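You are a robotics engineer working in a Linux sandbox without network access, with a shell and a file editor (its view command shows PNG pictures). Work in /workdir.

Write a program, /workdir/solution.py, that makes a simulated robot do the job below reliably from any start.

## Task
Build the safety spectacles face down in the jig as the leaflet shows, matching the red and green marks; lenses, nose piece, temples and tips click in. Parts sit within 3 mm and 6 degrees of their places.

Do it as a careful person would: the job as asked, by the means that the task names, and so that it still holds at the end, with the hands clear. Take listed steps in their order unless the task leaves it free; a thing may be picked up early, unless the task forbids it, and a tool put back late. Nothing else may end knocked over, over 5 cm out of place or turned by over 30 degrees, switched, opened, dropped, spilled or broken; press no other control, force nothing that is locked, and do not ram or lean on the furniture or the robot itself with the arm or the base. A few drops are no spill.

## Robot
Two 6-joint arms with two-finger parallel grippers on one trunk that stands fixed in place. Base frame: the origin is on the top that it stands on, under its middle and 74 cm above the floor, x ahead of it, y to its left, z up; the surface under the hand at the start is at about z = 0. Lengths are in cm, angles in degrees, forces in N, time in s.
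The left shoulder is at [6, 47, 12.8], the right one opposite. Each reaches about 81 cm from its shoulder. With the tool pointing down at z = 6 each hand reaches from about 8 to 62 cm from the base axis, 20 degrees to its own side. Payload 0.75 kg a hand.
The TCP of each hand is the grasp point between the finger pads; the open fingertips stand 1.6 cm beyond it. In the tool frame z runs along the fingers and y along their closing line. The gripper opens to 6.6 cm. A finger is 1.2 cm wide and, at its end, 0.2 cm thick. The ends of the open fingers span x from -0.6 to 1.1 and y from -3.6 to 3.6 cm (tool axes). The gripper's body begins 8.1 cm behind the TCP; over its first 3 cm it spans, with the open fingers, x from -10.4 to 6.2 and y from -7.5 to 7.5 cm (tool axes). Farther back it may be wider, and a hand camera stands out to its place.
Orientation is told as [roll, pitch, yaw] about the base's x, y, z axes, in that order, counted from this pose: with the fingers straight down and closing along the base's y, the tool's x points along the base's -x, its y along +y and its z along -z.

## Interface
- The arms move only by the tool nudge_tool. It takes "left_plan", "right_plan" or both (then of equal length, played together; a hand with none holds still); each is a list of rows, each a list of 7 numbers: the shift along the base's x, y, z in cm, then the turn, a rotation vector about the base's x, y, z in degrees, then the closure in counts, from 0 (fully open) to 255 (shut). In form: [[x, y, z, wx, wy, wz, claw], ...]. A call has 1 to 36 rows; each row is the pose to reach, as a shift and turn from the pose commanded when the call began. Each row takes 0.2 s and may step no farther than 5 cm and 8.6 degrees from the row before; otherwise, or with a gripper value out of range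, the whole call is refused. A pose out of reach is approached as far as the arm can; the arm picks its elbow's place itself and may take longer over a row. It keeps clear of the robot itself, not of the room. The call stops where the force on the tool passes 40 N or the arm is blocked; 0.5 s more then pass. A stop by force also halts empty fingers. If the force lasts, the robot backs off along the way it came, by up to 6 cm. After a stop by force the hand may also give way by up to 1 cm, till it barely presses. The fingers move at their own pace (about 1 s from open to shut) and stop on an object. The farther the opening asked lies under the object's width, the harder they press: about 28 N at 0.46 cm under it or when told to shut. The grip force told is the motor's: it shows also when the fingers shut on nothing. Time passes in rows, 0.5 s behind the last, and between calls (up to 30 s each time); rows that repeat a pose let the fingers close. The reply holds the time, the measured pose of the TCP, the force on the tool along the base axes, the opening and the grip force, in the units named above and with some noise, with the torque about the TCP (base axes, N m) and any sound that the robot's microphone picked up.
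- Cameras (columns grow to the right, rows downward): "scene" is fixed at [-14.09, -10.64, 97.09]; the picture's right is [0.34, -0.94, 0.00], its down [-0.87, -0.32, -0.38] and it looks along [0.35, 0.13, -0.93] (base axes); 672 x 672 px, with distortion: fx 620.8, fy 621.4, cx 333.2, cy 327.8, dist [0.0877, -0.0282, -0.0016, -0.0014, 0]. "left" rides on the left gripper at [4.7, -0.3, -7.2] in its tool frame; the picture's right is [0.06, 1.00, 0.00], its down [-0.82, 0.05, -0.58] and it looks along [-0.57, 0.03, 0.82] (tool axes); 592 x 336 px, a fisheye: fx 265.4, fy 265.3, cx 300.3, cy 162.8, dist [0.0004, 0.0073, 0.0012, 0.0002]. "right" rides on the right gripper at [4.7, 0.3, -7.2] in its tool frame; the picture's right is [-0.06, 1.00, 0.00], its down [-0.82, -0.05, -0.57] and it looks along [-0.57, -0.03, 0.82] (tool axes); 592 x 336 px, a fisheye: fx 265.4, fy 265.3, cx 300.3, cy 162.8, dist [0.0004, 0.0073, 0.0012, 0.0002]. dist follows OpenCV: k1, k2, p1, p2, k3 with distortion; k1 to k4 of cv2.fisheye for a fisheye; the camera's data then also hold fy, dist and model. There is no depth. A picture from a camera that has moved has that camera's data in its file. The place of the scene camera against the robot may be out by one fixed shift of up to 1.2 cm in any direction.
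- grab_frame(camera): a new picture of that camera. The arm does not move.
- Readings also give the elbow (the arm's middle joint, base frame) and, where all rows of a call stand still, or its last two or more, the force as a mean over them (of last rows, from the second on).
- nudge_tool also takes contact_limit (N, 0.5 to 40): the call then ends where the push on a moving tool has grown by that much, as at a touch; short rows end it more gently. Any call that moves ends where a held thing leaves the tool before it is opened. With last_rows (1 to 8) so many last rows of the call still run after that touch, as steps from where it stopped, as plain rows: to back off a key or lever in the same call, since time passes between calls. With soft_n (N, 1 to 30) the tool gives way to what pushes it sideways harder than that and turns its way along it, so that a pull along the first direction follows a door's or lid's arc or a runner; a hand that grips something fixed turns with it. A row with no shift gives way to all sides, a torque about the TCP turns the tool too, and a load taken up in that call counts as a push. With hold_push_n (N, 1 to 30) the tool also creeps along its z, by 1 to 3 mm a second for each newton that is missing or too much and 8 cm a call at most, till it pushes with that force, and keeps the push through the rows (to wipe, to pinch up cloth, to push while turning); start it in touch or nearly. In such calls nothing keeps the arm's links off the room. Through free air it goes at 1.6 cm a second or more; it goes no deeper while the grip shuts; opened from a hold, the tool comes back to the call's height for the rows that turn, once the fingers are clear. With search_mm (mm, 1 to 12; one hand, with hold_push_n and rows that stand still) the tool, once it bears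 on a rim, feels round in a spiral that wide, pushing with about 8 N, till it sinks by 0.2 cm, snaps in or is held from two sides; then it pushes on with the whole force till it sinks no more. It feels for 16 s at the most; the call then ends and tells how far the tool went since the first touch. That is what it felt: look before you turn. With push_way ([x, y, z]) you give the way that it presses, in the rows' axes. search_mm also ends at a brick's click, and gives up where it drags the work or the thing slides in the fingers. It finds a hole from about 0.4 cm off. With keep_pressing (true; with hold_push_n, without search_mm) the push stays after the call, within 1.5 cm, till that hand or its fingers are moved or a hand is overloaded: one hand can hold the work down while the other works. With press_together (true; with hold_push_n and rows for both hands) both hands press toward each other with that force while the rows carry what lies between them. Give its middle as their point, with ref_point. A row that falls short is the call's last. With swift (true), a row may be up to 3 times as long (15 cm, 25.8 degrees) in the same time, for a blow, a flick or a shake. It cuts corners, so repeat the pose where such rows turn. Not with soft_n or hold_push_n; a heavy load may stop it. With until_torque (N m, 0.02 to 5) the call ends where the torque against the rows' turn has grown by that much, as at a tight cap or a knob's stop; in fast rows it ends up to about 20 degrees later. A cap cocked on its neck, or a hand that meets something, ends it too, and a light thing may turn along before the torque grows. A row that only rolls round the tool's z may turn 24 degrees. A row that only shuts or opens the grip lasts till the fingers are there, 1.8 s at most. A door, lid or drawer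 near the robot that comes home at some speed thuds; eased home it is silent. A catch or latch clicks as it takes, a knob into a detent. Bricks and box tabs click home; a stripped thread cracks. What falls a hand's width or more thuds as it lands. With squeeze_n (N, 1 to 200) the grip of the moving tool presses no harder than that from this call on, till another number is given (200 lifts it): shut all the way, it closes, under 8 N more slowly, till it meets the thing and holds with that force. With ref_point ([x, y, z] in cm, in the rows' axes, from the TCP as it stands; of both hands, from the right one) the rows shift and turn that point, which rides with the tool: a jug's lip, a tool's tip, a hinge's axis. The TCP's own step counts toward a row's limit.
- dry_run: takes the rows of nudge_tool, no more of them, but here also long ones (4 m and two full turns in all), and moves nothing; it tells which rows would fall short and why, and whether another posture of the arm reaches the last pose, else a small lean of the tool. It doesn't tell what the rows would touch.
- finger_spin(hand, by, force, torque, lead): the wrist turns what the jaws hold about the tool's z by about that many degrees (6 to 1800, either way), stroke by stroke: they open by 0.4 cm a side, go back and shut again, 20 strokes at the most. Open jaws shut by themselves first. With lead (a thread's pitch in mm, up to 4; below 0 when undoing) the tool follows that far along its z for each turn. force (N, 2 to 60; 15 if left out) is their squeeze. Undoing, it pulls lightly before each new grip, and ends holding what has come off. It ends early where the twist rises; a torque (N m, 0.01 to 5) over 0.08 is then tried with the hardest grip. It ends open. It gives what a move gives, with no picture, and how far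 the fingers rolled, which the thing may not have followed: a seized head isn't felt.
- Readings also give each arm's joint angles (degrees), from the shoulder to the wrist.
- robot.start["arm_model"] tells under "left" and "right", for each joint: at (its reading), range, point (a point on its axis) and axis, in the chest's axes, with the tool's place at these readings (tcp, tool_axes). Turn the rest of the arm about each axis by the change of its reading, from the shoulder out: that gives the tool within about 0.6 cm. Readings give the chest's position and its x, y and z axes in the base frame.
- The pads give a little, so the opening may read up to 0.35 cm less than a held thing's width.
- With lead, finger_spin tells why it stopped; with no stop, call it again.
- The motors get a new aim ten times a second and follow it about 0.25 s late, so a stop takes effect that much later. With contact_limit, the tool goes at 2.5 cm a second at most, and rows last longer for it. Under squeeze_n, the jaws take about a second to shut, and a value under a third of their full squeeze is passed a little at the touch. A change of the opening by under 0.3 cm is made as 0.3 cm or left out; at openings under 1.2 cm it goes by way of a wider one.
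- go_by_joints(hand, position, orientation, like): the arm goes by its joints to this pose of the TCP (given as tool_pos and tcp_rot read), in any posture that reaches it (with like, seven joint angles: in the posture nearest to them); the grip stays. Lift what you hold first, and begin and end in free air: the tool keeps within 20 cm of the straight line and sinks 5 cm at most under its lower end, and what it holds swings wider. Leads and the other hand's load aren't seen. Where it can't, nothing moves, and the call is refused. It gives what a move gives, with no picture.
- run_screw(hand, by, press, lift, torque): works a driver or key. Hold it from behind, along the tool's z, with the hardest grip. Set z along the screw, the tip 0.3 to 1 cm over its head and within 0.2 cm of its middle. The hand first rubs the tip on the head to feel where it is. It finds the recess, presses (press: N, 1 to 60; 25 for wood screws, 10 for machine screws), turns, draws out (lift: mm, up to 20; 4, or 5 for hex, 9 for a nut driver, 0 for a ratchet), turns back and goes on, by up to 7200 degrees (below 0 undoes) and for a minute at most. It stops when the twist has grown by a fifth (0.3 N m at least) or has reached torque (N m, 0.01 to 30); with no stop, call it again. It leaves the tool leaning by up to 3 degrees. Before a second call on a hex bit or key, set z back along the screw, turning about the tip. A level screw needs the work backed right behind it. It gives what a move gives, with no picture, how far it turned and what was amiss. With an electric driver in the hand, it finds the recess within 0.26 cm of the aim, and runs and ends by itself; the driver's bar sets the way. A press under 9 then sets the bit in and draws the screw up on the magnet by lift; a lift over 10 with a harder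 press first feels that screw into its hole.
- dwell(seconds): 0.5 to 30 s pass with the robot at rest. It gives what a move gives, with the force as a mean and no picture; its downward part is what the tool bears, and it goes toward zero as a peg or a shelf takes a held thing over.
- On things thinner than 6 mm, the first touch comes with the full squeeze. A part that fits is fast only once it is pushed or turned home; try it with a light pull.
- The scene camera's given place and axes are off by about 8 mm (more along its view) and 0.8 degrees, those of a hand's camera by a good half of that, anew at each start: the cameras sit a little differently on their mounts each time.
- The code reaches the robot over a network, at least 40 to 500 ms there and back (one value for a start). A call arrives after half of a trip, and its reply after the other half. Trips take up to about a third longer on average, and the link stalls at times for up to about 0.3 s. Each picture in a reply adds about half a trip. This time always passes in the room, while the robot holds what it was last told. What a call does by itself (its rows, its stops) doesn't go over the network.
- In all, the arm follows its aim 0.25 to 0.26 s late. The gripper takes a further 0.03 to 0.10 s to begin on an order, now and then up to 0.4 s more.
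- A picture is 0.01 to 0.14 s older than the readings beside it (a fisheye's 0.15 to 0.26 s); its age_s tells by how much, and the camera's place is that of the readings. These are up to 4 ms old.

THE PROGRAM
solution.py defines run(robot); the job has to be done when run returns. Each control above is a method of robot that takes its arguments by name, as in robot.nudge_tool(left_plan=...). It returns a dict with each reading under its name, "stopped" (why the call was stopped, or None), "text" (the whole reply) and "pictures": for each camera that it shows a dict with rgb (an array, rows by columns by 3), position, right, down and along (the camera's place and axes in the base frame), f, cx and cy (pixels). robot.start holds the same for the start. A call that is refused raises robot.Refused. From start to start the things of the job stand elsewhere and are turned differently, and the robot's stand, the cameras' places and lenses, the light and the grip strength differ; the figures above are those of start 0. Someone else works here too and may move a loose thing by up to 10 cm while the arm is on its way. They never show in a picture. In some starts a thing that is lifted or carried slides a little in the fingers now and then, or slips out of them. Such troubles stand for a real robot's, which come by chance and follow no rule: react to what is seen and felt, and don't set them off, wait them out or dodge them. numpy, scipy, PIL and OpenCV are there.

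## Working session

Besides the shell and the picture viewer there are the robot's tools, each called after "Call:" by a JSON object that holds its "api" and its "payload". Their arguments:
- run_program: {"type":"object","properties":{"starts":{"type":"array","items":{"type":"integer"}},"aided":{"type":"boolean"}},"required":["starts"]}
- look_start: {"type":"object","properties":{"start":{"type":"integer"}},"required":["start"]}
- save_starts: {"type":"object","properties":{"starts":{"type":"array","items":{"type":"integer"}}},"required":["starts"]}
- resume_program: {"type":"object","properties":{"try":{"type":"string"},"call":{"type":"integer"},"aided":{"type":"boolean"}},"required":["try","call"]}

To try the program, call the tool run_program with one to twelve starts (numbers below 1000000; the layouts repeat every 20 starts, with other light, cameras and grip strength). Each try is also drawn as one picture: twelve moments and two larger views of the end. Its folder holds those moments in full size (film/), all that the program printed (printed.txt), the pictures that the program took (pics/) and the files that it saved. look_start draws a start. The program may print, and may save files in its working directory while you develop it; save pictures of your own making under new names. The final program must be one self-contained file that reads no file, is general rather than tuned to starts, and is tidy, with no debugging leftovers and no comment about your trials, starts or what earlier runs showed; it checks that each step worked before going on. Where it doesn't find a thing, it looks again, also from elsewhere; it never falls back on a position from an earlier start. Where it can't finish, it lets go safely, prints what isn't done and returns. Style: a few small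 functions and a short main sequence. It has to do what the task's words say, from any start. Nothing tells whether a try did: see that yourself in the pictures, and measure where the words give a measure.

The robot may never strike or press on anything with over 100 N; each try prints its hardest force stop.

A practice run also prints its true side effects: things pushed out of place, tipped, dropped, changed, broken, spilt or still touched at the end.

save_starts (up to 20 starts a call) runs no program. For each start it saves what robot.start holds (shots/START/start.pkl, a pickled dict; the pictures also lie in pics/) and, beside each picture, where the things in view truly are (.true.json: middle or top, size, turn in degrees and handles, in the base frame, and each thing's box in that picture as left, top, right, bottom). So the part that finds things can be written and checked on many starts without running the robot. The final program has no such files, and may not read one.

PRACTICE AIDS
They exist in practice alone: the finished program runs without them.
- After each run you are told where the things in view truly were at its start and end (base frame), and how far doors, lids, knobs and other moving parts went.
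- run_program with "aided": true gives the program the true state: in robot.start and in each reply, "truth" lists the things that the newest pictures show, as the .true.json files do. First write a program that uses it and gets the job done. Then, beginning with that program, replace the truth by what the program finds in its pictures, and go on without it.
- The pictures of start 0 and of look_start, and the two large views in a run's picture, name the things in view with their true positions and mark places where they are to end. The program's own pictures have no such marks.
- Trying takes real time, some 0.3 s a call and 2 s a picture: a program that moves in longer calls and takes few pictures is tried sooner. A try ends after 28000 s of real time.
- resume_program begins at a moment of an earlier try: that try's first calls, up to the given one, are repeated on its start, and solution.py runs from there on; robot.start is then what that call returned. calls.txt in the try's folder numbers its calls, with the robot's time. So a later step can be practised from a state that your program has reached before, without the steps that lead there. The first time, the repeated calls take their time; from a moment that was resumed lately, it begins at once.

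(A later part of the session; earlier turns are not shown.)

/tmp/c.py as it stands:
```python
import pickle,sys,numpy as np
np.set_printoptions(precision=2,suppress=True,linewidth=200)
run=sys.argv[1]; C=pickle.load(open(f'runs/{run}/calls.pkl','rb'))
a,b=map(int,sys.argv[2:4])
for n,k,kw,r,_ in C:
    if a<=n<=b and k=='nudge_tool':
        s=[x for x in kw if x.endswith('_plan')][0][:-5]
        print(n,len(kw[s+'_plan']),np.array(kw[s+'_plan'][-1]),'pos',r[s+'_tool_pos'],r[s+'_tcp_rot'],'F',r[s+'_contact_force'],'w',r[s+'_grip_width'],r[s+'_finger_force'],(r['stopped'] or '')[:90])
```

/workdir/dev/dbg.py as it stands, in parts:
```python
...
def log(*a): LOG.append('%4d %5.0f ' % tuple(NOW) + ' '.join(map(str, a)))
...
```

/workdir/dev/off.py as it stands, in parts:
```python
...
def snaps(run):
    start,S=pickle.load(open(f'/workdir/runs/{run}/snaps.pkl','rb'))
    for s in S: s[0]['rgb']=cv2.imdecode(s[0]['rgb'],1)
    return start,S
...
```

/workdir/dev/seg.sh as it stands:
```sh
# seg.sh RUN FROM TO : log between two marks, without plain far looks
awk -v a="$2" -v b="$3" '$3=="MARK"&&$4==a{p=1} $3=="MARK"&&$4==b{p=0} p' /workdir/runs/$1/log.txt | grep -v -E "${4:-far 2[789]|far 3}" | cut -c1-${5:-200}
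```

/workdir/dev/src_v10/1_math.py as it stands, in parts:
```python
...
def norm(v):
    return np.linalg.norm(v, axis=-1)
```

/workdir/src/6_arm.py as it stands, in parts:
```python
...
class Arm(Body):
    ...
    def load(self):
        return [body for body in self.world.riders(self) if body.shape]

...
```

Call:
{"api": "run_program", "payload": {"starts": [142,133,135,138,126,124], "aided": true}}

```text
start 142: the program ran to its end; ended at 3215 s after 1457 calls; force stops 0; side effects: none; picture: runs/041_start142/film.png
truly, at the start (base frame, cm): frame front middle [28.0, 22.0, 3.0], turned -91.0 degrees; side shield middle [27.1, -20.5, 3.2], turned -90.0 degrees; side shield middle [27.1, -25.5, 3.2], turned -90.0 degrees; red-dot lens middle [37.0, 27.0, 2.8], turned -90.0 degrees; red-band temple middle [36.0, -20.5, 6.2], turned -90.0 degrees; ear tip middle [34.9, -30.5, 4.0], turned -90.0 degrees; green-dot lens middle [37.0, 18.8, 2.6], turned -98.0 degrees; green-band temple middle [36.0, -25.5, 6.2], turned -90.0 degrees; ear tip middle [34.9, -35.5, 4.0], turned -90.0 degrees; nose piece middle [42.7, -44.0, 0.8], turned -57.0 degrees; steel test ball middle [49.0, 24.0, 1.2], turned -90.0 degrees; leaflet middle [52.0, -10.9, 13.3], turned -79.0 degrees
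truly, at the end (base frame, cm): frame front middle [31.0, -3.0, 3.6], turned -90.0 degrees; side shield middle [30.5, 4.2, 5.9], turned -87.0 degrees; side shield middle [30.6, -10.2, 5.9], turned -90.0 degrees; red-dot lens middle [30.9, 0.7, 3.5], turned -89.0 degrees; red-band temple middle [31.9, 4.2, 8.9], turned -87.0 degrees; ear tip middle [31.1, -10.2, 15.4], turned -88.0 degrees; green-dot lens middle [31.0, -6.7, 3.5], turned -89.0 degrees; green-band temple middle [32.0, -10.2, 8.9], turned -90.0 degrees; ear tip middle [31.1, 4.2, 15.4], turned -88.0 degrees; nose piece middle [31.0, -3.0, 4.0], turned -89.0 degrees; steel test ball middle [49.0, 24.0, 1.2], turned -90.0 degrees; leaflet middle [52.0, -10.9, 13.3], turned -79.0 degrees
REVIEW True [ 0.01 -0.04  0.03 -0.12  0.31 -0.04] true ([31.0, -3.1, 3.6], 0, -90.0)
AFTER UPSET False [-0.96 -0.08  0.38 -0.35  7.78 -9.34] true ([30.0, -3.1, 3.9], 9, -99.0)
the frame has left its seat
frame: it is not where it was
frame: it is nowhere to be seen
frame: it is not where it was
frame: it is nowhere to be seen
REVIEW True [-0.   -0.04  0.05  0.03 -0.21 -0.22] true ([31.0, -3.1, 3.6], 0, -90.0)
AFTER UPSET False [-0.25 -0.55  0.46 -2.78  1.83 -0.83] true ([30.7, -3.6, 4.0], 3, -91.0)
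the frame has left its seat
REVIEW True [-0.    0.02  0.05  0.06 -0.24  0.33] true ([31.0, -3.0, 3.6], 0, -90.0)
The spectacles are built.

start 133: the program ran to its end; ended at 2778 s after 1232 calls; force stops 0; side effects: none; picture: runs/041_start133/film.png
truly, at the start (base frame, cm): frame front middle [22.5, 22.0, 3.0], turned -90.0 degrees; side shield middle [22.1, -20.5, 3.2], turned -90.0 degrees; side shield middle [22.1, -25.5, 3.2], turned -90.0 degrees; red-dot lens middle [32.0, 27.0, 2.8], turned -90.0 degrees; red-band temple middle [31.0, -20.5, 6.2], turned -90.0 degrees; ear tip middle [29.9, -30.5, 4.0], turned -90.0 degrees; green-dot lens middle [31.7, 18.6, 2.6], turned -95.0 degrees; green-band temple middle [31.0, -25.5, 6.2], turned -90.0 degrees; ear tip middle [29.9, -35.5, 4.0], turned -90.0 degrees; nose piece middle [2.8, -10.6, 0.8], turned -126.0 degrees; leaflet middle [54.0, -8.5, 13.3], turned -96.0 degrees; steel test ball middle [44.0, 24.0, 1.2], turned -90.0 degrees
truly, at the end (base frame, cm): frame front middle [26.0, -3.0, 3.6], turned -90.0 degrees; side shield middle [25.6, 4.3, 5.9], turned -91.0 degrees; side shield middle [25.6, -10.1, 5.9], turned -91.0 degrees; red-dot lens middle [26.0, 0.8, 3.5], turned -90.0 degrees; red-band temple middle [27.0, 4.2, 8.9], turned -89.0 degrees; ear tip middle [26.2, -10.1, 15.4], turned -92.0 degrees; green-dot lens middle [26.0, -6.7, 3.5], turned -90.0 degrees; green-band temple middle [27.0, -10.2, 8.9], turned -90.0 degrees; ear tip middle [26.2, 4.2, 15.4], turned -88.0 degrees; nose piece middle [26.1, -3.0, 4.0], turned -90.0 degrees; steel test ball middle [44.0, 24.0, 1.2], turned -90.0 degrees
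REVIEW True [-0.03 -0.05  0.05 -0.   -0.03 -0.19] true ([26.0, -3.0, 3.6], 0, -90.0)
AFTER UPSET False [-0.22  0.47 -0.16  3.68  0.26  1.94] true ([27.4, -15.4, 3.3], 12, -77.0)
the frame has left its seat
frame: it is nowhere to be seen
REVIEW True [-0.   -0.02  0.04  0.06 -0.6  -1.05] true ([26.0, -3.0, 3.6], 0, -91.0)
AFTER UPSET False [ 0.09 -0.23  0.39 -2.45 -2.35 -0.88] true ([26.1, -3.2, 3.9], 3, -91.0)
the frame has left its seat
frame: the fingers missed it
frame: it is in its seat after all
REVIEW True [ 0.03  0.04  0.06  0.03 -0.28 -0.2 ] true ([26.0, -3.0, 3.6], 0, -90.0)
The spectacles are built.

start 135: the program ran to its end; ended at 2601 s after 2529 calls; force stops 5, the hardest at 44 N; side effects: none; picture: runs/041_start135/film.png
truly, at the start (base frame, cm): frame front middle [27.5, 32.0, 3.0], turned -90.0 degrees; side shield middle [27.1, -10.5, 3.2], turned -90.0 degrees; side shield middle [27.1, -15.5, 3.2], turned -90.0 degrees; red-dot lens middle [36.2, 35.8, 2.7], turned -91.0 degrees; red-band temple middle [36.0, -10.5, 6.2], turned -90.0 degrees; ear tip middle [34.9, -20.5, 4.0], turned -90.0 degrees; green-dot lens middle [36.6, 28.4, 2.7], turned -89.0 degrees; green-band temple middle [36.0, -15.5, 6.2], turned -90.0 degrees; ear tip middle [34.9, -25.5, 4.0], turned -90.0 degrees; nose piece middle [15.7, 7.7, 0.8], turned -101.0 degrees; steel test ball middle [49.0, 34.0, 1.2], turned -90.0 degrees; leaflet middle [57.6, 4.1, 13.3], turned -100.0 degrees
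truly, at the end (base frame, cm): frame front middle [31.0, 6.9, 3.6], turned -89.0 degrees; side shield middle [30.6, 14.0, 5.9], turned -83.0 degrees; side shield middle [30.7, -0.3, 5.9], turned -90.0 degrees; red-dot lens middle [31.0, 10.7, 3.5], turned -89.0 degrees; red-band temple middle [31.9, 14.1, 8.9], turned -90.0 degrees; ear tip middle [19.9, -23.0, 0.3], turned -55.0 degrees; green-dot lens middle [31.0, 3.2, 3.5], turned -90.0 degrees; green-band temple middle [32.1, -0.3, 8.9], turned -90.0 degrees; ear tip middle [31.1, 14.1, 15.4], turned -89.0 degrees; nose piece middle [31.1, 6.9, 4.0], turned -89.0 degrees; steel test ball middle [49.0, 34.0, 1.2], turned -90.0 degrees
green side ear tip: the right hand was stopped: stopped in row 7 (right hand): the force on the tool passed its limit at 44 N (the readings are from after the stop); the commanded pose is now the measured one
green side ear tip: the right hand was stopped: stopped in row 6 (right hand): the force on the tool passed its limit at 42 N (the readings are from after the stop); the commanded pose is now the measured one
green side ear tip: the right hand was stopped: stopped in row 7 (right hand): the force on the tool passed its limit at 40 N (the readings are from after the stop); the commanded pose is now the measured one
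green side ear tip: it does not go in
green side ear tip: it does not go in
green side ear tip: it does not go in
Not done: green side ear tip

start 138: the program ran to its end; ended at 3786 s after 1855 calls; force stops 0; side effects: none; picture: runs/041_start138/film.png
truly, at the start (base frame, cm): frame front middle [22.5, 27.0, 3.0], turned -90.0 degrees; side shield middle [22.1, -15.5, 3.2], turned -90.0 degrees; side shield middle [22.1, -20.5, 3.2], turned -90.0 degrees; red-dot lens middle [32.0, 32.0, 2.8], turned -90.0 degrees; red-band temple middle [31.0, -15.5, 6.2], turned -90.0 degrees; ear tip middle [29.9, -25.5, 4.0], turned -90.0 degrees; green-dot lens middle [31.9, 22.1, 2.8], turned -90.0 degrees; green-band temple middle [31.0, -20.5, 6.2], turned -90.0 degrees; ear tip middle [29.9, -30.5, 4.0], turned -90.0 degrees; nose piece middle [38.1, -27.1, 0.8], turned -112.0 degrees; leaflet middle [53.1, -7.5, 13.3], turned -86.0 degrees; steel test ball middle [44.0, 29.0, 1.2], turned -90.0 degrees
truly, at the end (base frame, cm): frame front middle [26.0, 2.5, 3.9], turned -90.0 degrees; side shield middle [25.6, 9.7, 6.5], turned -91.0 degrees; side shield middle [25.5, -4.8, 5.9], turned -89.0 degrees; red-dot lens middle [26.1, 6.3, 4.0], turned -90.0 degrees; red-band temple middle [26.9, 9.5, 9.6], turned -90.0 degrees; ear tip middle [25.7, -5.2, 15.4], turned -88.0 degrees; green-dot lens middle [26.0, -1.2, 3.6], turned -90.0 degrees; green-band temple middle [26.8, -4.9, 9.0], turned -91.0 degrees; ear tip middle [25.8, 9.3, 16.1], turned -92.0 degrees; nose piece middle [26.1, 2.5, 4.4], turned -90.0 degrees
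REVIEW True [ 0.   -0.03  0.04  0.02 -0.13 -0.51] true ([26.0, 2.0, 3.6], 0, -90.0)
AFTER UPSET False [ 1.06  0.34  0.28 -1.07 -7.56 -2.41] true ([27.0, 2.1, 3.9], 8, -93.0)
the frame has left its seat
frame: it is not where it was
frame: it is not where it was
frame: it is nowhere to be seen
frame: it is not where it was
frame: the fingers missed it
frame: it is not where it was
frame: the fingers missed it
REVIEW True [-0.02  0.05  0.07 -0.1   0.16 -0.39] true ([26.0, 2.0, 3.6], 0, -90.0)
AFTER UPSET False [ 0.04  0.57  0.4   2.29 -1.9  -0.04] true ([26.0, 2.5, 3.9], 3, -90.0)
the frame has left its seat
frame: it is not where it was
frame: it is nowhere to be seen
frame: it is nowhere to be seen
Not done: frame

start 126: the program ran to its end; ended at 3593 s after 1592 calls; force stops 0; side effects: none; picture: runs/041_start126/film.png
truly, at the start (base frame, cm): frame front middle [17.5, 17.0, 3.0], turned -90.0 degrees; side shield middle [17.1, -25.5, 3.2], turned -90.0 degrees; side shield middle [17.1, -30.5, 3.2], turned -90.0 degrees; red-dot lens middle [26.6, 22.4, 2.8], turned -88.0 degrees; red-band temple middle [26.0, -25.5, 6.2], turned -90.0 degrees; ear tip middle [24.9, -35.5, 4.0], turned -90.0 degrees; green-dot lens middle [26.9, 13.4, 2.7], turned -93.0 degrees; green-band temple middle [26.0, -30.5, 6.2], turned -90.0 degrees; ear tip middle [24.9, -40.5, 4.0], turned -90.0 degrees; nose piece middle [14.0, -19.9, 1.1], turned 115.0 degrees; steel test ball middle [39.0, 19.0, 1.2], turned -90.0 degrees; leaflet middle [48.0, -11.7, 13.3], turned -94.0 degrees
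truly, at the end (base frame, cm): frame front middle [21.0, -8.0, 3.6], turned -90.0 degrees; side shield middle [20.6, -0.7, 5.9], turned -96.0 degrees; side shield middle [20.5, -15.2, 5.9], turned -91.0 degrees; red-dot lens middle [21.0, -4.3, 3.5], turned -90.0 degrees; red-band temple middle [22.0, -0.9, 8.9], turned -94.0 degrees; ear tip middle [21.1, -15.2, 15.4], turned -96.0 degrees; green-dot lens middle [20.9, -11.8, 3.5], turned -91.0 degrees; green-band temple middle [21.9, -15.3, 8.9], turned -91.0 degrees; ear tip middle [21.2, -0.8, 15.4], turned -93.0 degrees; nose piece middle [21.0, -8.0, 4.0], turned -92.0 degrees; steel test ball middle [39.0, 19.0, 1.2], turned -90.0 degrees; leaflet middle [48.0, -11.7, 13.3], turned -94.0 degrees
frame: it slipped out of the fingers
green side shield: it slipped out of the fingers
red side ear tip: the fingers missed it
REVIEW True [-0.05  0.02  0.05  0.03  0.06 -0.31] true ([21.0, -8.0, 3.6], 0, -90.0)
AFTER UPSET False [ 0.02 -0.37  0.38 -2.38 -1.99  0.18] true ([21.0, -8.4, 3.9], 3, -90.0)
the frame has left its seat
frame: it is not where it was
frame: it is nowhere to be seen
frame: it is nowhere to be seen
frame: the fingers missed it
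REVIEW True [-0.03 -0.05  0.06  0.1   0.19 -0.47] true ([21.0, -8.0, 3.6], 0, -90.0)
it is not where it was
frame: it is nowhere to be seen
REVIEW True [-0.03 -0.04  0.06  0.08  0.36 -0.46] true ([21.0, -8.0, 3.6], 0, -90.0)
The spectacles are built.

start 124: the program ran to its end; ended at 4477 s after 1845 calls; force stops 0; side effects: none; picture: runs/041_start124/film.png
truly, at the start (base frame, cm): frame front middle [22.5, 37.0, 3.0], turned -90.0 degrees; side shield middle [22.1, -5.5, 3.2], turned -90.0 degrees; side shield middle [22.1, -10.5, 3.2], turned -90.0 degrees; red-dot lens middle [32.0, 42.0, 2.8], turned -90.0 degrees; red-band temple middle [31.0, -5.5, 6.2], turned -90.0 degrees; ear tip middle [29.9, -15.5, 4.0], turned -90.0 degrees; green-dot lens middle [31.5, 35.2, 2.3], turned -81.0 degrees; green-band temple middle [31.0, -10.5, 6.2], turned -90.0 degrees; ear tip middle [29.9, -20.5, 4.0], turned -90.0 degrees; nose piece middle [31.3, -27.3, 0.8], turned 49.0 degrees; leaflet middle [52.1, -1.7, 13.3], turned -109.0 degrees; steel test ball middle [44.0, 39.0, 1.2], turned -90.0 degrees
truly, at the end (base frame, cm): frame front middle [26.0, 11.9, 3.6], turned -90.0 degrees; side shield middle [25.6, 19.1, 5.9], turned -89.0 degrees; side shield middle [25.6, 4.7, 5.9], turned -88.0 degrees; red-dot lens middle [26.0, 15.7, 3.5], turned -90.0 degrees; red-band temple middle [27.0, 19.1, 8.9], turned -90.0 degrees; ear tip middle [26.2, 4.7, 15.4], turned -88.0 degrees; green-dot lens middle [26.0, 8.2, 3.5], turned -90.0 degrees; green-band temple middle [27.0, 4.7, 8.9], turned -88.0 degrees; ear tip middle [26.1, 19.2, 15.4], turned -91.0 degrees; nose piece middle [26.1, 11.9, 4.0], turned -90.0 degrees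; steel test ball middle [44.0, 39.0, 1.2], turned -90.0 degrees
REVIEW True [-0.   -0.05  0.06 -0.01  0.08  0.18] true ([26.0, 11.9, 3.6], 0, -90.0)
it is not where it was
frame: it is nowhere to be seen
frame: it is nowhere to be seen
frame: it is nowhere to be seen
frame: it is nowhere to be seen
frame: it is nowhere to be seen
frame: it is nowhere to be seen
frame: it is nowhere to be seen
frame: it is nowhere to be seen
frame: it is nowhere to be seen
frame: it is nowhere to be seen
frame: it is nowhere to be seen
Not done: frame
```

```bash
cd /workdir; grep MARK runs/041_start135/log.txt | awk '{print $1,$NF}' | tr '\n' ';'; echo; sh dev/seg.sh 041_start135 gretip0 gretip4 'sink|recognise' 200 | head -75
```

```text
12 fra0;107 redlen0;203 grelen0;288 nospie0;393 redtem0;471 gretem0;528 greshi0;621 redshi0;728 redtip0;833 gretip0;857 gretip1;859 gretip2;861 gretip3;1383 gretip4;1948 gretip5;
 833  1100 MARK gretip0
 841  1127    look 169 r 0.7s ben:0.97 gretip:0.96  |gretip moved [ 0.04  0.01 -0.19 -0.09  0.1  -0.16]
 844  1130    look 170 r 0.8s ben:0.99 gretip:1.00  |gretip moved [ 0.04  0.01  0.19 -0.04  0.01 -0.04]
 850  1136    go True 6 [-0.04 -0.07 -0.04  0.21 -0.04  0.09] [-1. -1.  2.]
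 853  1139    !! None stopped in row 2 (right hand): the force on the tool passed its limit at 40 N (the readings are from after the stop); the commanded pose is now the measured one
 854  1140    !! None stopped in row 3 (right hand): the force on the tool passed its limit at 40 N (the readings are from after the stop); the commanded pose is now the measured one
 855  1140    look 171 r 0.6s ben:1.00 gretip:1.00  |gretip moved [-0.03  0.04  0.    0.83  1.36  0.51] |fra moved [ 0.01  0.01 -0.02  0.02 -0.13  0.01] |gretem moved [ 0.01  0.01 -0.02  0.02 -0.13  0
 855  1140   take gretip [  4.08 -20.32 -10.65  -1.6   -0.55   0.95] (err [ 0.11 -0.05  0.01] tilt 1 yaw -90.0 z 4.7) inhand [ 0.    0.03 -0.03  1.12  0.8  -0.49] grip right direct w1.01 open 1.7 [  0
 856  1143    !! None stopped in row 7 (right hand): the force on the tool passed its limit at 44 N (the readings are from after the stop); the commanded pose is now the measured one
 856  1143 TROUBLE green side ear tip the right hand was stopped: stopped in row 7 (right hand): the force on the tool passed its limit at 44 N (the readings are from after the stop); the commanded po
 856  1143 END gretip False [  4.05 -19.85 -10.65  -5.91   2.09   1.02] (err [-0.    0.02  0.04] tilt 18 yaw -89.0 z 4.7) frame [-0.02 -0.02  0.05 -0.02  0.18  0.58] (err [-0.34  0.26  0.02] tilt 0 ya
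 857  1144   recover gretip [  4.05 -19.85 -10.63  -5.71   2.08   0.83] (err [-0.    0.01  0.05] tilt 17 yaw -90.0 z 4.7)
 857  1144 MARK gretip1
 858  1146    !! None stopped in row 6 (right hand): the force on the tool passed its limit at 42 N (the readings are from after the stop); the commanded pose is now the measured one
 858  1146 TROUBLE green side ear tip the right hand was stopped: stopped in row 6 (right hand): the force on the tool passed its limit at 42 N (the readings are from after the stop); the commanded po
 858  1146 END gretip False [  4.06 -19.71 -10.61  -9.43   3.5    0.6 ] (err [0.06 0.02 0.08] tilt 23 yaw -89.0 z 4.7) frame [-0.02 -0.02  0.05 -0.02  0.18  0.58] (err [-0.34  0.26  0.02] tilt 0 yaw -
 859  1148   recover gretip [  4.05 -19.71 -10.59  -9.32   3.57   0.57] (err [0.06 0.01 0.09] tilt 23 yaw -89.0 z 4.7)
 859  1148 MARK gretip2
 860  1150    !! None stopped in row 7 (right hand): the force on the tool passed its limit at 40 N (the readings are from after the stop); the commanded pose is now the measured one
 860  1150 TROUBLE green side ear tip the right hand was stopped: stopped in row 7 (right hand): the force on the tool passed its limit at 40 N (the readings are from after the stop); the commanded po
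 860  1150 END gretip False [  4.3  -18.92 -10.39 -12.92   3.73  -0.96] (err [0.03 0.08 0.26] tilt 41 yaw -90.0 z 4.7) frame [-0.02 -0.02  0.05 -0.02  0.18  0.58] (err [-0.34  0.26  0.02] tilt 0 yaw -
 861  1151   recover gretip [  4.28 -19.03 -10.43 -13.02   3.81  -1.01] (err [0.02 0.08 0.32] tilt 41 yaw -90.0 z 4.6)
 861  1151 MARK gretip3
 865  1169   face l True far 17 az 159 el 24
 870  1172    look 172 r 1.1s ben:0.98 fra:0.69 gretem:0.94 gretip:0.96  |gretip moved [-0.03 -0.6  -0.21 -0.16  0.59  0.32] |fra moved [-0.11  0.01  0.02  0.07  0.06  0.05] |gretem moved [-0.1   0.01
 871  1172    look 173 l 0.7s ben:1.00 gretem:0.97 gretip:0.53  |gretip moved [-0.06 -0.43  0.19  4.99 -1.3  -0.89] |fra moved [ 0.04 -0.11 -0.01 -0.05 -0.17  0.  ] |gretem moved [ 0.04 -0.11  0.01 -0
 882  1182    look 174 r 0.3s ben:1.00 fra:0.87 gretem:0.90 gretip:0.91  |gretip moved [ 0.   -0.04  0.02 -0.48  0.01  0.39] |fra moved [-0.02 -0.08  0.05 -0.05 -0.02  0.1 ] |gretem moved [-0.01 -0.07
 883  1182    look 175 l 0.6s ben:0.97 gretem:0.97 gretip:0.38  |gretip moved [ 0.01  0.03 -0.03  0.07  0.03  0.02] |fra moved [-0.01  0.04 -0.02  0.05  0.05  0.03] |gretem moved [-0.    0.04 -0.03  0
 890  1188   hover gretip [ 0.05 -0.02  1.9  -0.29 -0.21  0.54] (err [-0.19 -1.03  0.26] tilt 33 yaw -91.0 z 17.1)
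 895  1192   plug r w1.00 gretip [ 0.09  0.02  1.58  0.13 -0.35  0.13] (err [-0.16 -1.01  0.24] tilt 32 yaw -91.0 z 16.8)
 902  1198    look 176 r 0.3s ben:0.99 fra:0.84 gretem:0.87 gretip:0.90  |gretip moved [ 0.    0.02  0.01  0.12  0.01 -0.07] |fra moved [ 0.04 -0.03  0.   -0.05 -0.06 -0.02] |gretem moved [ 0.04 -0.02
 903  1198    look 177 l 0.6s ben:0.97 gretem:0.98 gretip:0.53  |gretip moved [ 0.01 -0.03  0.05  1.42 -0.12 -0.06] |fra moved [ 0.02  0.05 -0.   -0.04 -0.01  0.09] |gretem moved [ 0.03  0.05  0.01 -0
 912  1205    look 178 r 0.3s ben:0.99 fra:0.92 gretem:0.93 gretip:0.95  |gretip moved [-0.   -0.01 -0.    0.01  0.04 -0.1 ] |fra moved [-0.02 -0.02  0.01 -0.05  0.02  0.02] |gretem moved [-0.02 -0.02
 913  1205    look 179 l 0.6s ben:0.97 gretem:0.97 gretip:0.40  |gretip moved [ 0.    0.   -0.   -0.01  0.    0.01] |fra moved [-0.    0.   -0.01 -0.01  0.01  0.01] |gretem moved [ 0.    0.   -0.01 -0
 921  1212   hover gretip [-0.04 -0.07  1.79 -0.01 -0.14  0.17] (err [-0.18 -1.39  0.25] tilt 37 yaw -90.0 z 17.0)
 925  1216   plug r w1.00 gretip [ 0.04  0.07  1.68  0.6  -0.19  0.03] (err [-0.2  -1.28  0.24] tilt 36 yaw -90.0 z 16.9)
 930  1219    look 180 r 0.6s ben:0.99 fra:0.88 gretem:0.92 gretip:0.76  |gretip moved [ 0.07  0.24  0.03  1.76 -2.09  0.5 ] |fra moved [-0.04 -0.03  0.07  0.03  0.01  0.09] |gretem moved [-0.03 -0.02
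 931  1219    look 181 l 0.6s ben:1.00 gretem:0.97 gretip:0.42  |gretip moved [ 0.01 -0.01  0.    0.95 -0.06  0.04] |fra moved [0.01 0.01 0.   0.02 0.02 0.  ] |gretem moved [ 0.01  0.01 -0.    0.01  0
 942  1228    look 182 r 0.4s ben:0.99 fra:0.86 gretem:0.87 gretip:0.86  |gretip moved [ 0.01 -0.04  0.01 -0.37 -0.53  0.15] |fra moved [ 0.05 -0.03 -0.04 -0.08 -0.04 -0.12] |gretem moved [ 0.04 -0.03
 943  1228    look 183 l 0.5s ben:0.99 gretem:0.98 gretip:0.48  |gretip moved [-0.   -0.03  0.01 -0.14 -0.02  0.  ] |fra moved [-0.   -0.01 -0.   -0.02  0.02  0.  ] |gretem moved [-0.   -0.01  0.   -0
 949  1234   hover gretip [-0.02  0.05  1.87 -0.25 -0.73  0.55] (err [-0.19 -1.26  0.32] tilt 39 yaw -88.0 z 17.0)
 970  1250   plug r w0.93 gretip [-0.43  0.39 -0.71  1.81 -2.   -0.33] (err [-0.49 -1.5   0.62] tilt 117 yaw 90.0 z 14.1)
 979  1257    look 184 r 1.3s ben:0.98 fra:0.88 gretem:1.00 gretip:0.05  |gretip moved [-0.   -0.    0.    0.03 -0.01 -0.  ] |fra moved [ 0.07 -0.16 -0.15 -0.21  0.36 -0.58] |gretem moved [-0.1  -0.21
 980  1257    look 185 l 0.8s ben:0.99 gretem:0.94 gretip:0.19  |gretip moved [ 0.04 -0.04 -0.02  0.04  0.06 -0.03] |fra moved [ 0.03 -0.05 -0.    0.02  0.01 -0.22] |gretem moved [ 0.01 -0.05 -0.01 -1
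 993  1269    look 186 r 1.2s ben:0.99 fra:0.98 gretem:0.87 gretip:0.06  |gretip moved [-0.   -0.   -0.    0.01 -0.    0.  ] |fra moved [-0.09  0.09  0.13  0.25 -0.04  0.09] |gretem moved [-0.08  0.1 
 994  1269    look 187 l 0.6s ben:1.00 gretem:0.96 gretip:0.15  |gretip moved [ 0.   -0.   -0.    0.    0.01 -0.01] |fra moved [-0.   -0.   -0.01 -0.01  0.01 -0.03] |gretem moved [ 0.   -0.   -0.   -0
1011  1284   hover gretip [-0.   -0.05  1.93  0.66 -1.16  0.05] (err [-0.26 -1.38  0.77] tilt 123 yaw 90.0 z 16.6)
1027  1296   plug r w0.93 gretip [-0.05 -0.03 -0.49  1.18 -1.5   0.23] (err [-0.23 -1.49  0.73] tilt 123 yaw 91.0 z 14.2)
1035  1302    look 188 r 1.1s ben:0.98 fra:0.93 gretem:0.95 gretip:0.09  |gretip moved [ 0.    0.   -0.    0.   -0.    0.02] |fra moved [ 0.05 -0.05 -0.04 -0.11 -0.04 -0.21] |gretem moved [ 0.03 -0.05
1036  1302    look 189 l 0.6s ben:0.99 gretem:0.93 gretip:0.30  |gretip moved [ 0.01  0.01 -0.    0.01 -0.02  0.02] |fra moved [ 0.    0.02 -0.01  0.02 -0.01  0.  ] |gretem moved [ 0.01  0.01 -0.01 -0
1043  1309    look 190 r 1.2s ben:0.99 fra:1.00 gretem:0.88 gretip:0.00  |gretip moved [ 0.   -0.   -0.    0.01 -0.01  0.01] |fra moved [-0.02  0.03  0.04  0.09 -0.03 -0.03] |gretem moved [-0.02  0.03
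1044  1309    look 191 l 0.5s ben:0.97 gretem:0.94 gretip:0.18  |gretip moved [ 0.    0.   -0.    0.01 -0.01  0.  ] |fra moved [ 0.    0.   -0.    0.   -0.01 -0.01] |gretem moved [ 0.01 -0.   -0.01 -0
1053  1318   hover gretip [-0.11  0.05  1.91 -0.16  0.06  0.12] (err [-0.31 -1.43  0.76] tilt 124 yaw 88.0 z 16.6)
1067  1329   plug r w0.93 gretip [-0.06 -0.06 -0.59  0.06 -0.07  0.2 ] (err [-0.27 -1.46  0.76] tilt 124 yaw 88.0 z 14.1)
1073  1333    look 192 r 1.0s ben:0.97 fra:0.97 gretem:0.95 gretip:0.10  |gretip moved [-0.    0.   -0.    0.01 -0.01  0.06] |fra moved [-0.03  0.11  0.2   0.2  -0.04  0.12] |gretem moved [-0.01  0.11
1074  1333    look 193 l 0.6s ben:0.97 gretem:0.94 gretip:0.48  |gretip moved [ 0.02  0.    0.02 -1.11  0.08  0.06] |fra moved [ 0.01 -0.   -0.   -0.    0.   -0.01] |gretem moved [ 0.01 -0.   -0.   -0
1086  1344    look 194 r 1.1s ben:1.00 fra:1.00 gretem:0.90 gretip:0.05  |gretip moved [ 0.    0.01 -0.01  0.14  0.01 -0.01] |fra moved [ 0.04 -0.08 -0.15 -0.22 -0.02 -0.21] |gretem moved [ 0.02 -0.09
1087  1344    look 195 l 0.6s ben:1.00 gretem:0.94 gretip:0.33  |gretip moved [ 0.   -0.    0.    0.02 -0.    0.  ] |fra moved [ 0.   -0.   -0.   -0.   -0.   -0.01] |gretem moved [ 0.   -0.    0.   -0
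1096  1353   hover gretip [ 0.11 -0.03  1.94  0.2   0.07  0.49] (err [-0.18 -1.43  0.69] tilt 123 yaw 88.0 z 16.7)
1112  1365   plug r w0.93 gretip [ 0.02 -0.06 -0.59  0.53  0.01  0.54] (err [-0.09 -1.48  0.77] tilt 123 yaw 88.0 z 14.1)
1118  1369    look 196 r 1.0s ben:1.00 fra:1.00 gretem:1.00 gretip:0.10  |gretip moved [-0.   -0.    0.   -0.01 -0.    0.02] |fra moved [0.02 0.03 0.16 0.1  0.06 0.17] |gretem moved [0.04 0.03 0.14 0.
1119  1369    look 197 l 0.5s ben:1.00 gretem:0.94 gretip:0.44  |gretip moved [ 0.01  0.    0.01  0.05 -0.01  0.02] |fra moved [ 0.01  0.    0.   -0.   -0.01  0.01] |gretem moved [ 0.01 -0.    0.01 -0
1130  1379    look 198 r 1.1s ben:1.00 fra:1.00 gretem:0.86 gretip:0.14  |gretip moved [ 0.01  0.01 -0.01  0.09  0.01 -0.04] |fra moved [ 0.02 -0.07 -0.14 -0.21 -0.01 -0.09] |gretem moved [ 0.01 -0.07
1131  1379    look 199 l 0.6s ben:1.00 gretem:0.96 gretip:0.19  |gretip moved [ 0.   -0.   -0.    0.01  0.   -0.  ] |fra moved [ 0.  0. -0. -0.  0. -0.] |gretem moved [ 0.   -0.   -0.   -0.   -0.    0
1138  1386   hover gretip [ 0.04  0.09  1.91  0.32 -0.09  0.38] (err [-0.15 -1.42  0.66] tilt 123 yaw 88.0 z 16.7)
1153  1398   plug r w0.93 gretip [-0.01  0.11 -0.52  0.74 -0.37  0.43] (err [-0.23 -1.43  0.73] tilt 122 yaw 89.0 z 14.2)
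1159  1402    look 200 r 1.0s ben:1.00 fra:1.00 gretem:0.95 gretip:0.18  |gretip moved [-0.   -0.   -0.    0.02  0.    0.01] |fra moved [-0.04  0.05  0.08  0.13  0.03  0.07] |gretem moved [-0.03  0.05
1160  1402    look 201 l 0.6s ben:0.98 gretem:0.95 gretip:0.43  |gretip moved [-0.    0.01 -0.    0.02 -0.01  0.01] |fra moved [-0.    0.   -0.    0.   -0.01 -0.01] |gretem moved [-0.    0.   -0.    0
1173  1413    look 202 r 1.2s ben:0.98 fra:1.00 gretem:0.91 gretip:0.18  |gretip moved [ 0.01  0.   -0.    0.03 -0.01 -0.01] |fra moved [ 0.01 -0.03 -0.1  -0.15 -0.03 -0.03] |gretem moved [ 0.01 -0.04
1174  1413    look 203 l 0.6s ben:0.98 gretem:0.96 gretip:0.34  |gretip moved [-0. -0.  0.  0. -0. -0.] |fra moved [ 0.    0.    0.    0.   -0.   -0.01] |gretem moved [ 0.   -0.    0.    0.01 -0.01  0
1184  1423   hover gretip [-0.07 -0.13  1.8  -0.29  0.43  0.06] (err [-0.23 -1.41  0.76] tilt 124 yaw 87.0 z 16.5)
1199  1435   plug r w0.93 gretip [-0.01 -0.14 -0.5   0.12  0.08  0.14] (err [-0.2  -1.45  0.76] tilt 123 yaw 88.0 z 14.2)
1205  1439    look 204 r 1.0s ben:0.99 fra:1.00 gretem:1.00 gretip:0.31  |gretip moved [-0.    0.   -0.    0.03  0.    0.01] |fra moved [ 0.02  0.05  0.07  0.17 -0.03  0.02] |gretem moved [ 0.02  0.05
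1206  1439    look 205 l 0.6s ben:1.00 gretem:0.96 gretip:0.49  |gretip moved [ 0.    0.02  0.01  0.27 -0.01  0.05] |fra moved [-0.  0.  0.  0. -0. -0.] |gretem moved [ 0.   -0.    0.   -0.   -0.    0
1221  1452    look 206 r 1.2s ben:1.00 fra:1.00 gretem:0.90 gretip:0.09  |gretip moved [ 0.    0.   -0.01  0.03 -0.01 -0.04] |fra moved [ 0.01 -0.04 -0.11 -0.16  0.02 -0.11] |gretem moved [-0.   -0.04
```

View /workdir/runs/041_start135/film.png

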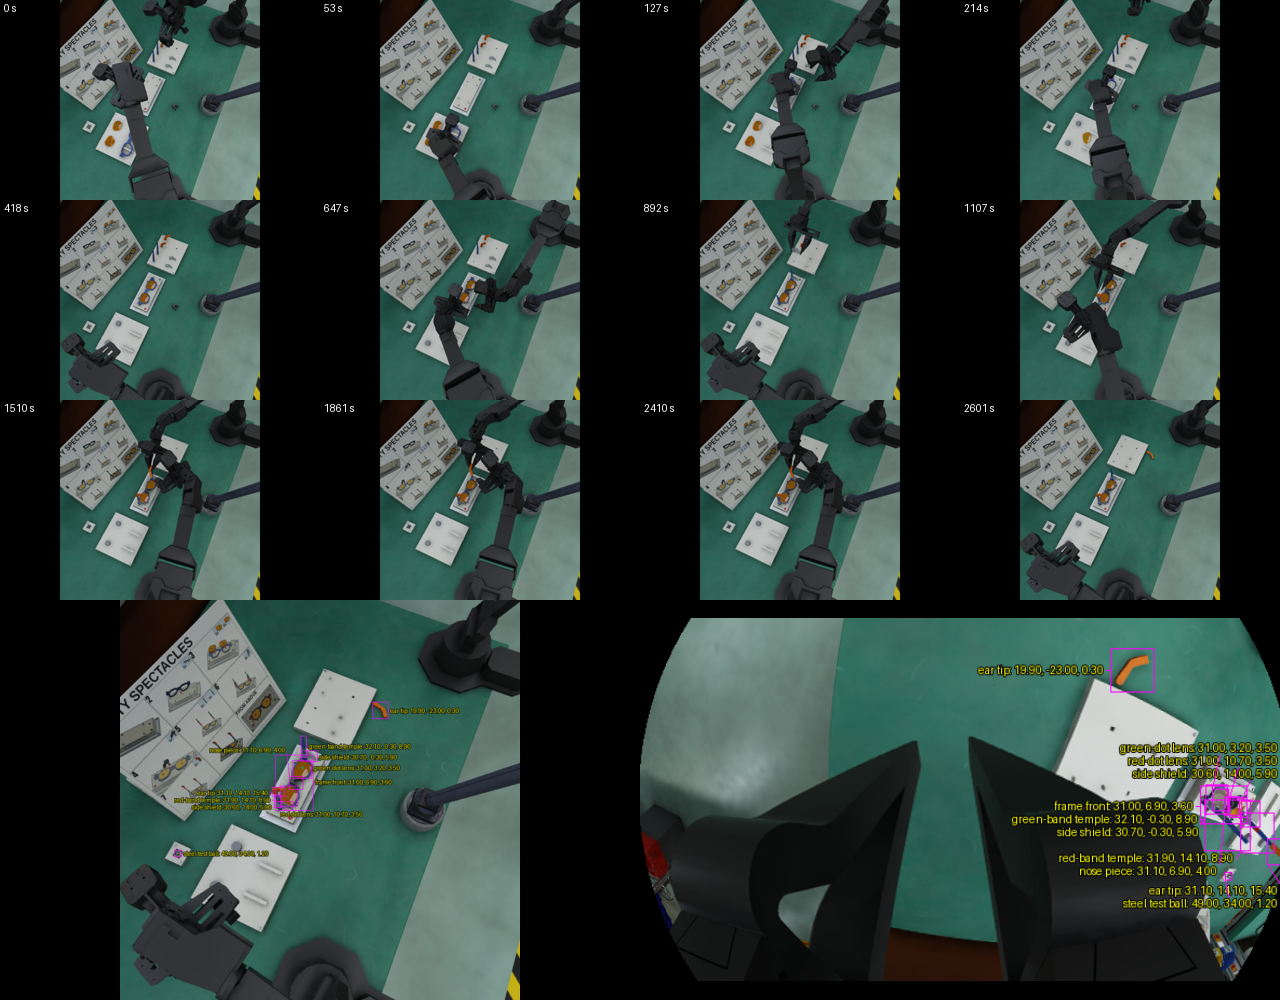

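```bash
cd /workdir; python /tmp/c.py 041_start135 849 857 | cut -c1-220; python - <<'E'
import glob,re,pickle,numpy as np,collections
# best match of the held part over each group of consecutive looks before a hover ends
R=collections.defaultdict(list)
for f in sorted(glob.glob('runs/03[5-9]_start*/snaps.pkl')+glob.glob('runs/041_start*/snaps.pkl')):
    _,S=pickle.load(open(f,'rb'))
    for i in range(len(S)-1):
        a,b=S[i],S[i+1]
        for n,v in a[4]['bodies'].items():
            if v[1] and v[1].endswith('hand') and 'camera' not in n and a[1][:4]==v[1][:4] and b[1]!=a[1] and 'scene' not in b[1] and b[4]['bodies'][n][1]==v[1] and v[5]:
                m=[x for x in (v[4],b[4]['bodies'][n][4]) if x is not None]
                R[n.split()[-1]].append((round(max(m,default=-1),2),f.split('/')[1].replace('_start',':'),i))
for k,v in R.items():
    v=[x for x in sorted(v) if not (x[1]=='041:135' and k=='tip')]; print(k,len(v),v[:9])
E
```

```text
849 1 [ -0.19  -0.11  -1.09  -0.68   1.66   0.21 188.  ] pos [36.45, -21.56, 4.27] [-6.6, -49.9, 94.9] F [-0.8, 0.1, 1.0] w 1.7 0.1 
850 1 [ -0.16   0.1   -0.19  -0.08   0.43   0.21 188.  ] pos [36.41, -21.54, 4.13] [-6.1, -49.9, 94.4] F [-1.0, -0.7, 1.5] w 1.7 0.1 
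851 4 [  0.   0.   0.   0.   0.   0. 255.] pos [36.36, -21.55, 4.08] [-5.6, -49.9, 94.2] F [0.7, -1.9, 2.6] w 1.0 31.1 
852 1 [  0.2    0.11   1.82   0.57  -1.4    0.24 255.  ] pos [36.37, -21.55, 4.13] [-4.8, -49.6, 93.6] F [8.2, 5.2, -12.4] w 1.0 30.7 
853 2 [  0.14  -0.04   2.11   0.4   -0.62  -0.14 255.  ] pos [36.42, -21.5, 4.26] [-4.0, -49.0, 93.0] F [0.5, 0.1, 0.6] w 1.0 30.8 stopped in row 2 (right hand): the force on the tool passed its limit at 40 N (the readin
854 3 [  0.18   0.01   4.03   1.42  -1.81   0.08 255.  ] pos [36.49, -21.55, 4.78] [-2.7, -48.6, 91.8] F [-1.8, -3.9, 5.3] w 1.0 31.3 stopped in row 3 (right hand): the force on the tool passed its limit at 40 N (the rea
856 24 [ -2.6   16.97  14.31   1.42   1.2    0.53 255.  ] pos [36.54, -20.85, 4.84] [1.3, -44.4, 89.2] F [-1.6, -2.5, 3.8] w 1.0 30.8 stopped in row 7 (right hand): the force on the tool passed its limit at 44 N (the rea
857 4 [  0.   0.   0.   0.   0.   0. 255.] pos [36.54, -20.86, 4.85] [1.3, -44.6, 89.0] F [-0.3, -1.0, 1.6] w 1.0 31.0 
frame 180 [(np.float64(0.81), '037:116', 12), (np.float64(0.83), '036:97', 10), (np.float64(0.83), '037:119', 14), (np.float64(0.84), '035:70', 12), (np.float64(0.84), '037:116', 10), (np.float64(0.84), '037:116', 14), (np.float64(0.85), '036:86', 10), (np.float64(0.85), '036:97', 16), (np.float64(0.85), '037:112', 10)]
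lens 282 [(np.float64(0.81), '035:73', 71), (np.float64(0.81), '039:130', 71), (np.float64(0.83), '035:73', 73), (np.float64(0.84), '037:119', 73), (np.float64(0.84), '037:87', 73), (np.float64(0.84), '039:122', 69), (np.float64(0.85), '035:61', 71), (np.float64(0.85), '035:70', 102), (np.float64(0.86), '035:62', 73)]
piece 132 [(np.float64(0.33), '039:130', 94), (np.float64(0.47), '036:95', 117), (np.float64(0.49), '035:75', 91), (np.float64(0.49), '037:104', 113), (np.float64(0.52), '037:107', 204), (np.float64(0.54), '037:95', 97), (np.float64(0.56), '037:112', 102), (np.float64(0.59), '036:97', 97), (np.float64(0.6), '037:101', 107)]
temple 556 [(np.float64(0.49), '036:95', 139), (np.float64(0.65), '036:92', 117), (np.float64(0.65), '037:106', 136), (np.float64(0.67), '037:106', 134), (np.float64(0.68), '035:63', 216), (np.float64(0.69), '036:85', 115), (np.float64(0.7), '036:96', 261), (np.float64(0.71), '036:96', 115), (np.float64(0.71), '036:97', 117)]
shield 291 [(np.float64(0.69), '035:79', 134), (np.float64(0.7), '037:116', 164), (np.float64(0.7), '041:138', 151), (np.float64(0.71), '041:138', 140), (np.float64(0.72), '035:64', 163), (np.float64(0.72), '041:142', 136), (np.float64(0.72), '041:142', 138), (np.float64(0.73), '037:119', 132), (np.float64(0.75), '035:79', 138)]
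tip 190 [(np.float64(0.46), '036:92', 198), (np.float64(0.66), '037:112', 177), (np.float64(0.7), '036:92', 227), (np.float64(0.74), '037:106', 172), (np.float64(0.75), '041:138', 167), (np.float64(0.79), '037:112', 175), (np.float64(0.81), '035:64', 181), (np.float64(0.84), '036:86', 185), (np.float64(0.85), '036:98', 171)]
```

```bash
cd /workdir; python - <<'E'
import glob,pickle,numpy as np,re
# forces during the lift that follows a grip
out=[]
for f in sorted(glob.glob('runs/03[5-9]_start*/log.txt')+glob.glob('runs/041_start*/log.txt')):
    C={c[0]:c for c in pickle.load(open(f.replace('log.txt','calls.pkl'),'rb'))}
    for l in open(f):
        m=re.match(r' *(\d+) +\d+   take (\w+) \[.*grip (left|right)',l)
        if m:
            n=int(m.group(1)); s=m.group(3); F=np.array([C[k][3][s+'_contact_force'] for k in range(n-4,n)])
            out.append((round(F[1:,2].min(),1),round(np.linalg.norm(F[0,:2]),1),round(np.linalg.norm(F[1:,:2],axis=1).max(),1),m.group(2),f.split('/')[1],n))
out.sort(); print(len(out)); [print(*o) for o in out[:14]]
print(np.percentile([o[0] for o in out],[5,25,50]))
E
```

```text
500
-28.6 1.1 2.8 redtip 036_start92 780
-20.0 1.4 17.4 gretip 037_start96 836
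-19.1 2.7 16.9 redtip 037_start96 726
-15.8 2.0 12.6 gretip 036_start85 787
-14.0 2.4 11.3 redtip 035_start64 746
-13.6 4.3 8.8 gretip 035_start70 857
-13.6 5.1 11.5 redtip 039_start127 1099
-13.1 2.2 16.9 gretip 036_start87 1188
-12.5 3.5 8.7 gretip 037_start101 820
-12.4 2.0 9.7 gretip 041_start135 855
-10.9 0.4 6.6 redtip 037_start87 762
-10.7 2.1 6.9 gretip 036_start88 777
-10.7 2.6 10.8 gretip 037_start116 1100
-10.5 6.1 7.1 redtip 035_start62 713
[-7.6 -4.8 -4.3]
```

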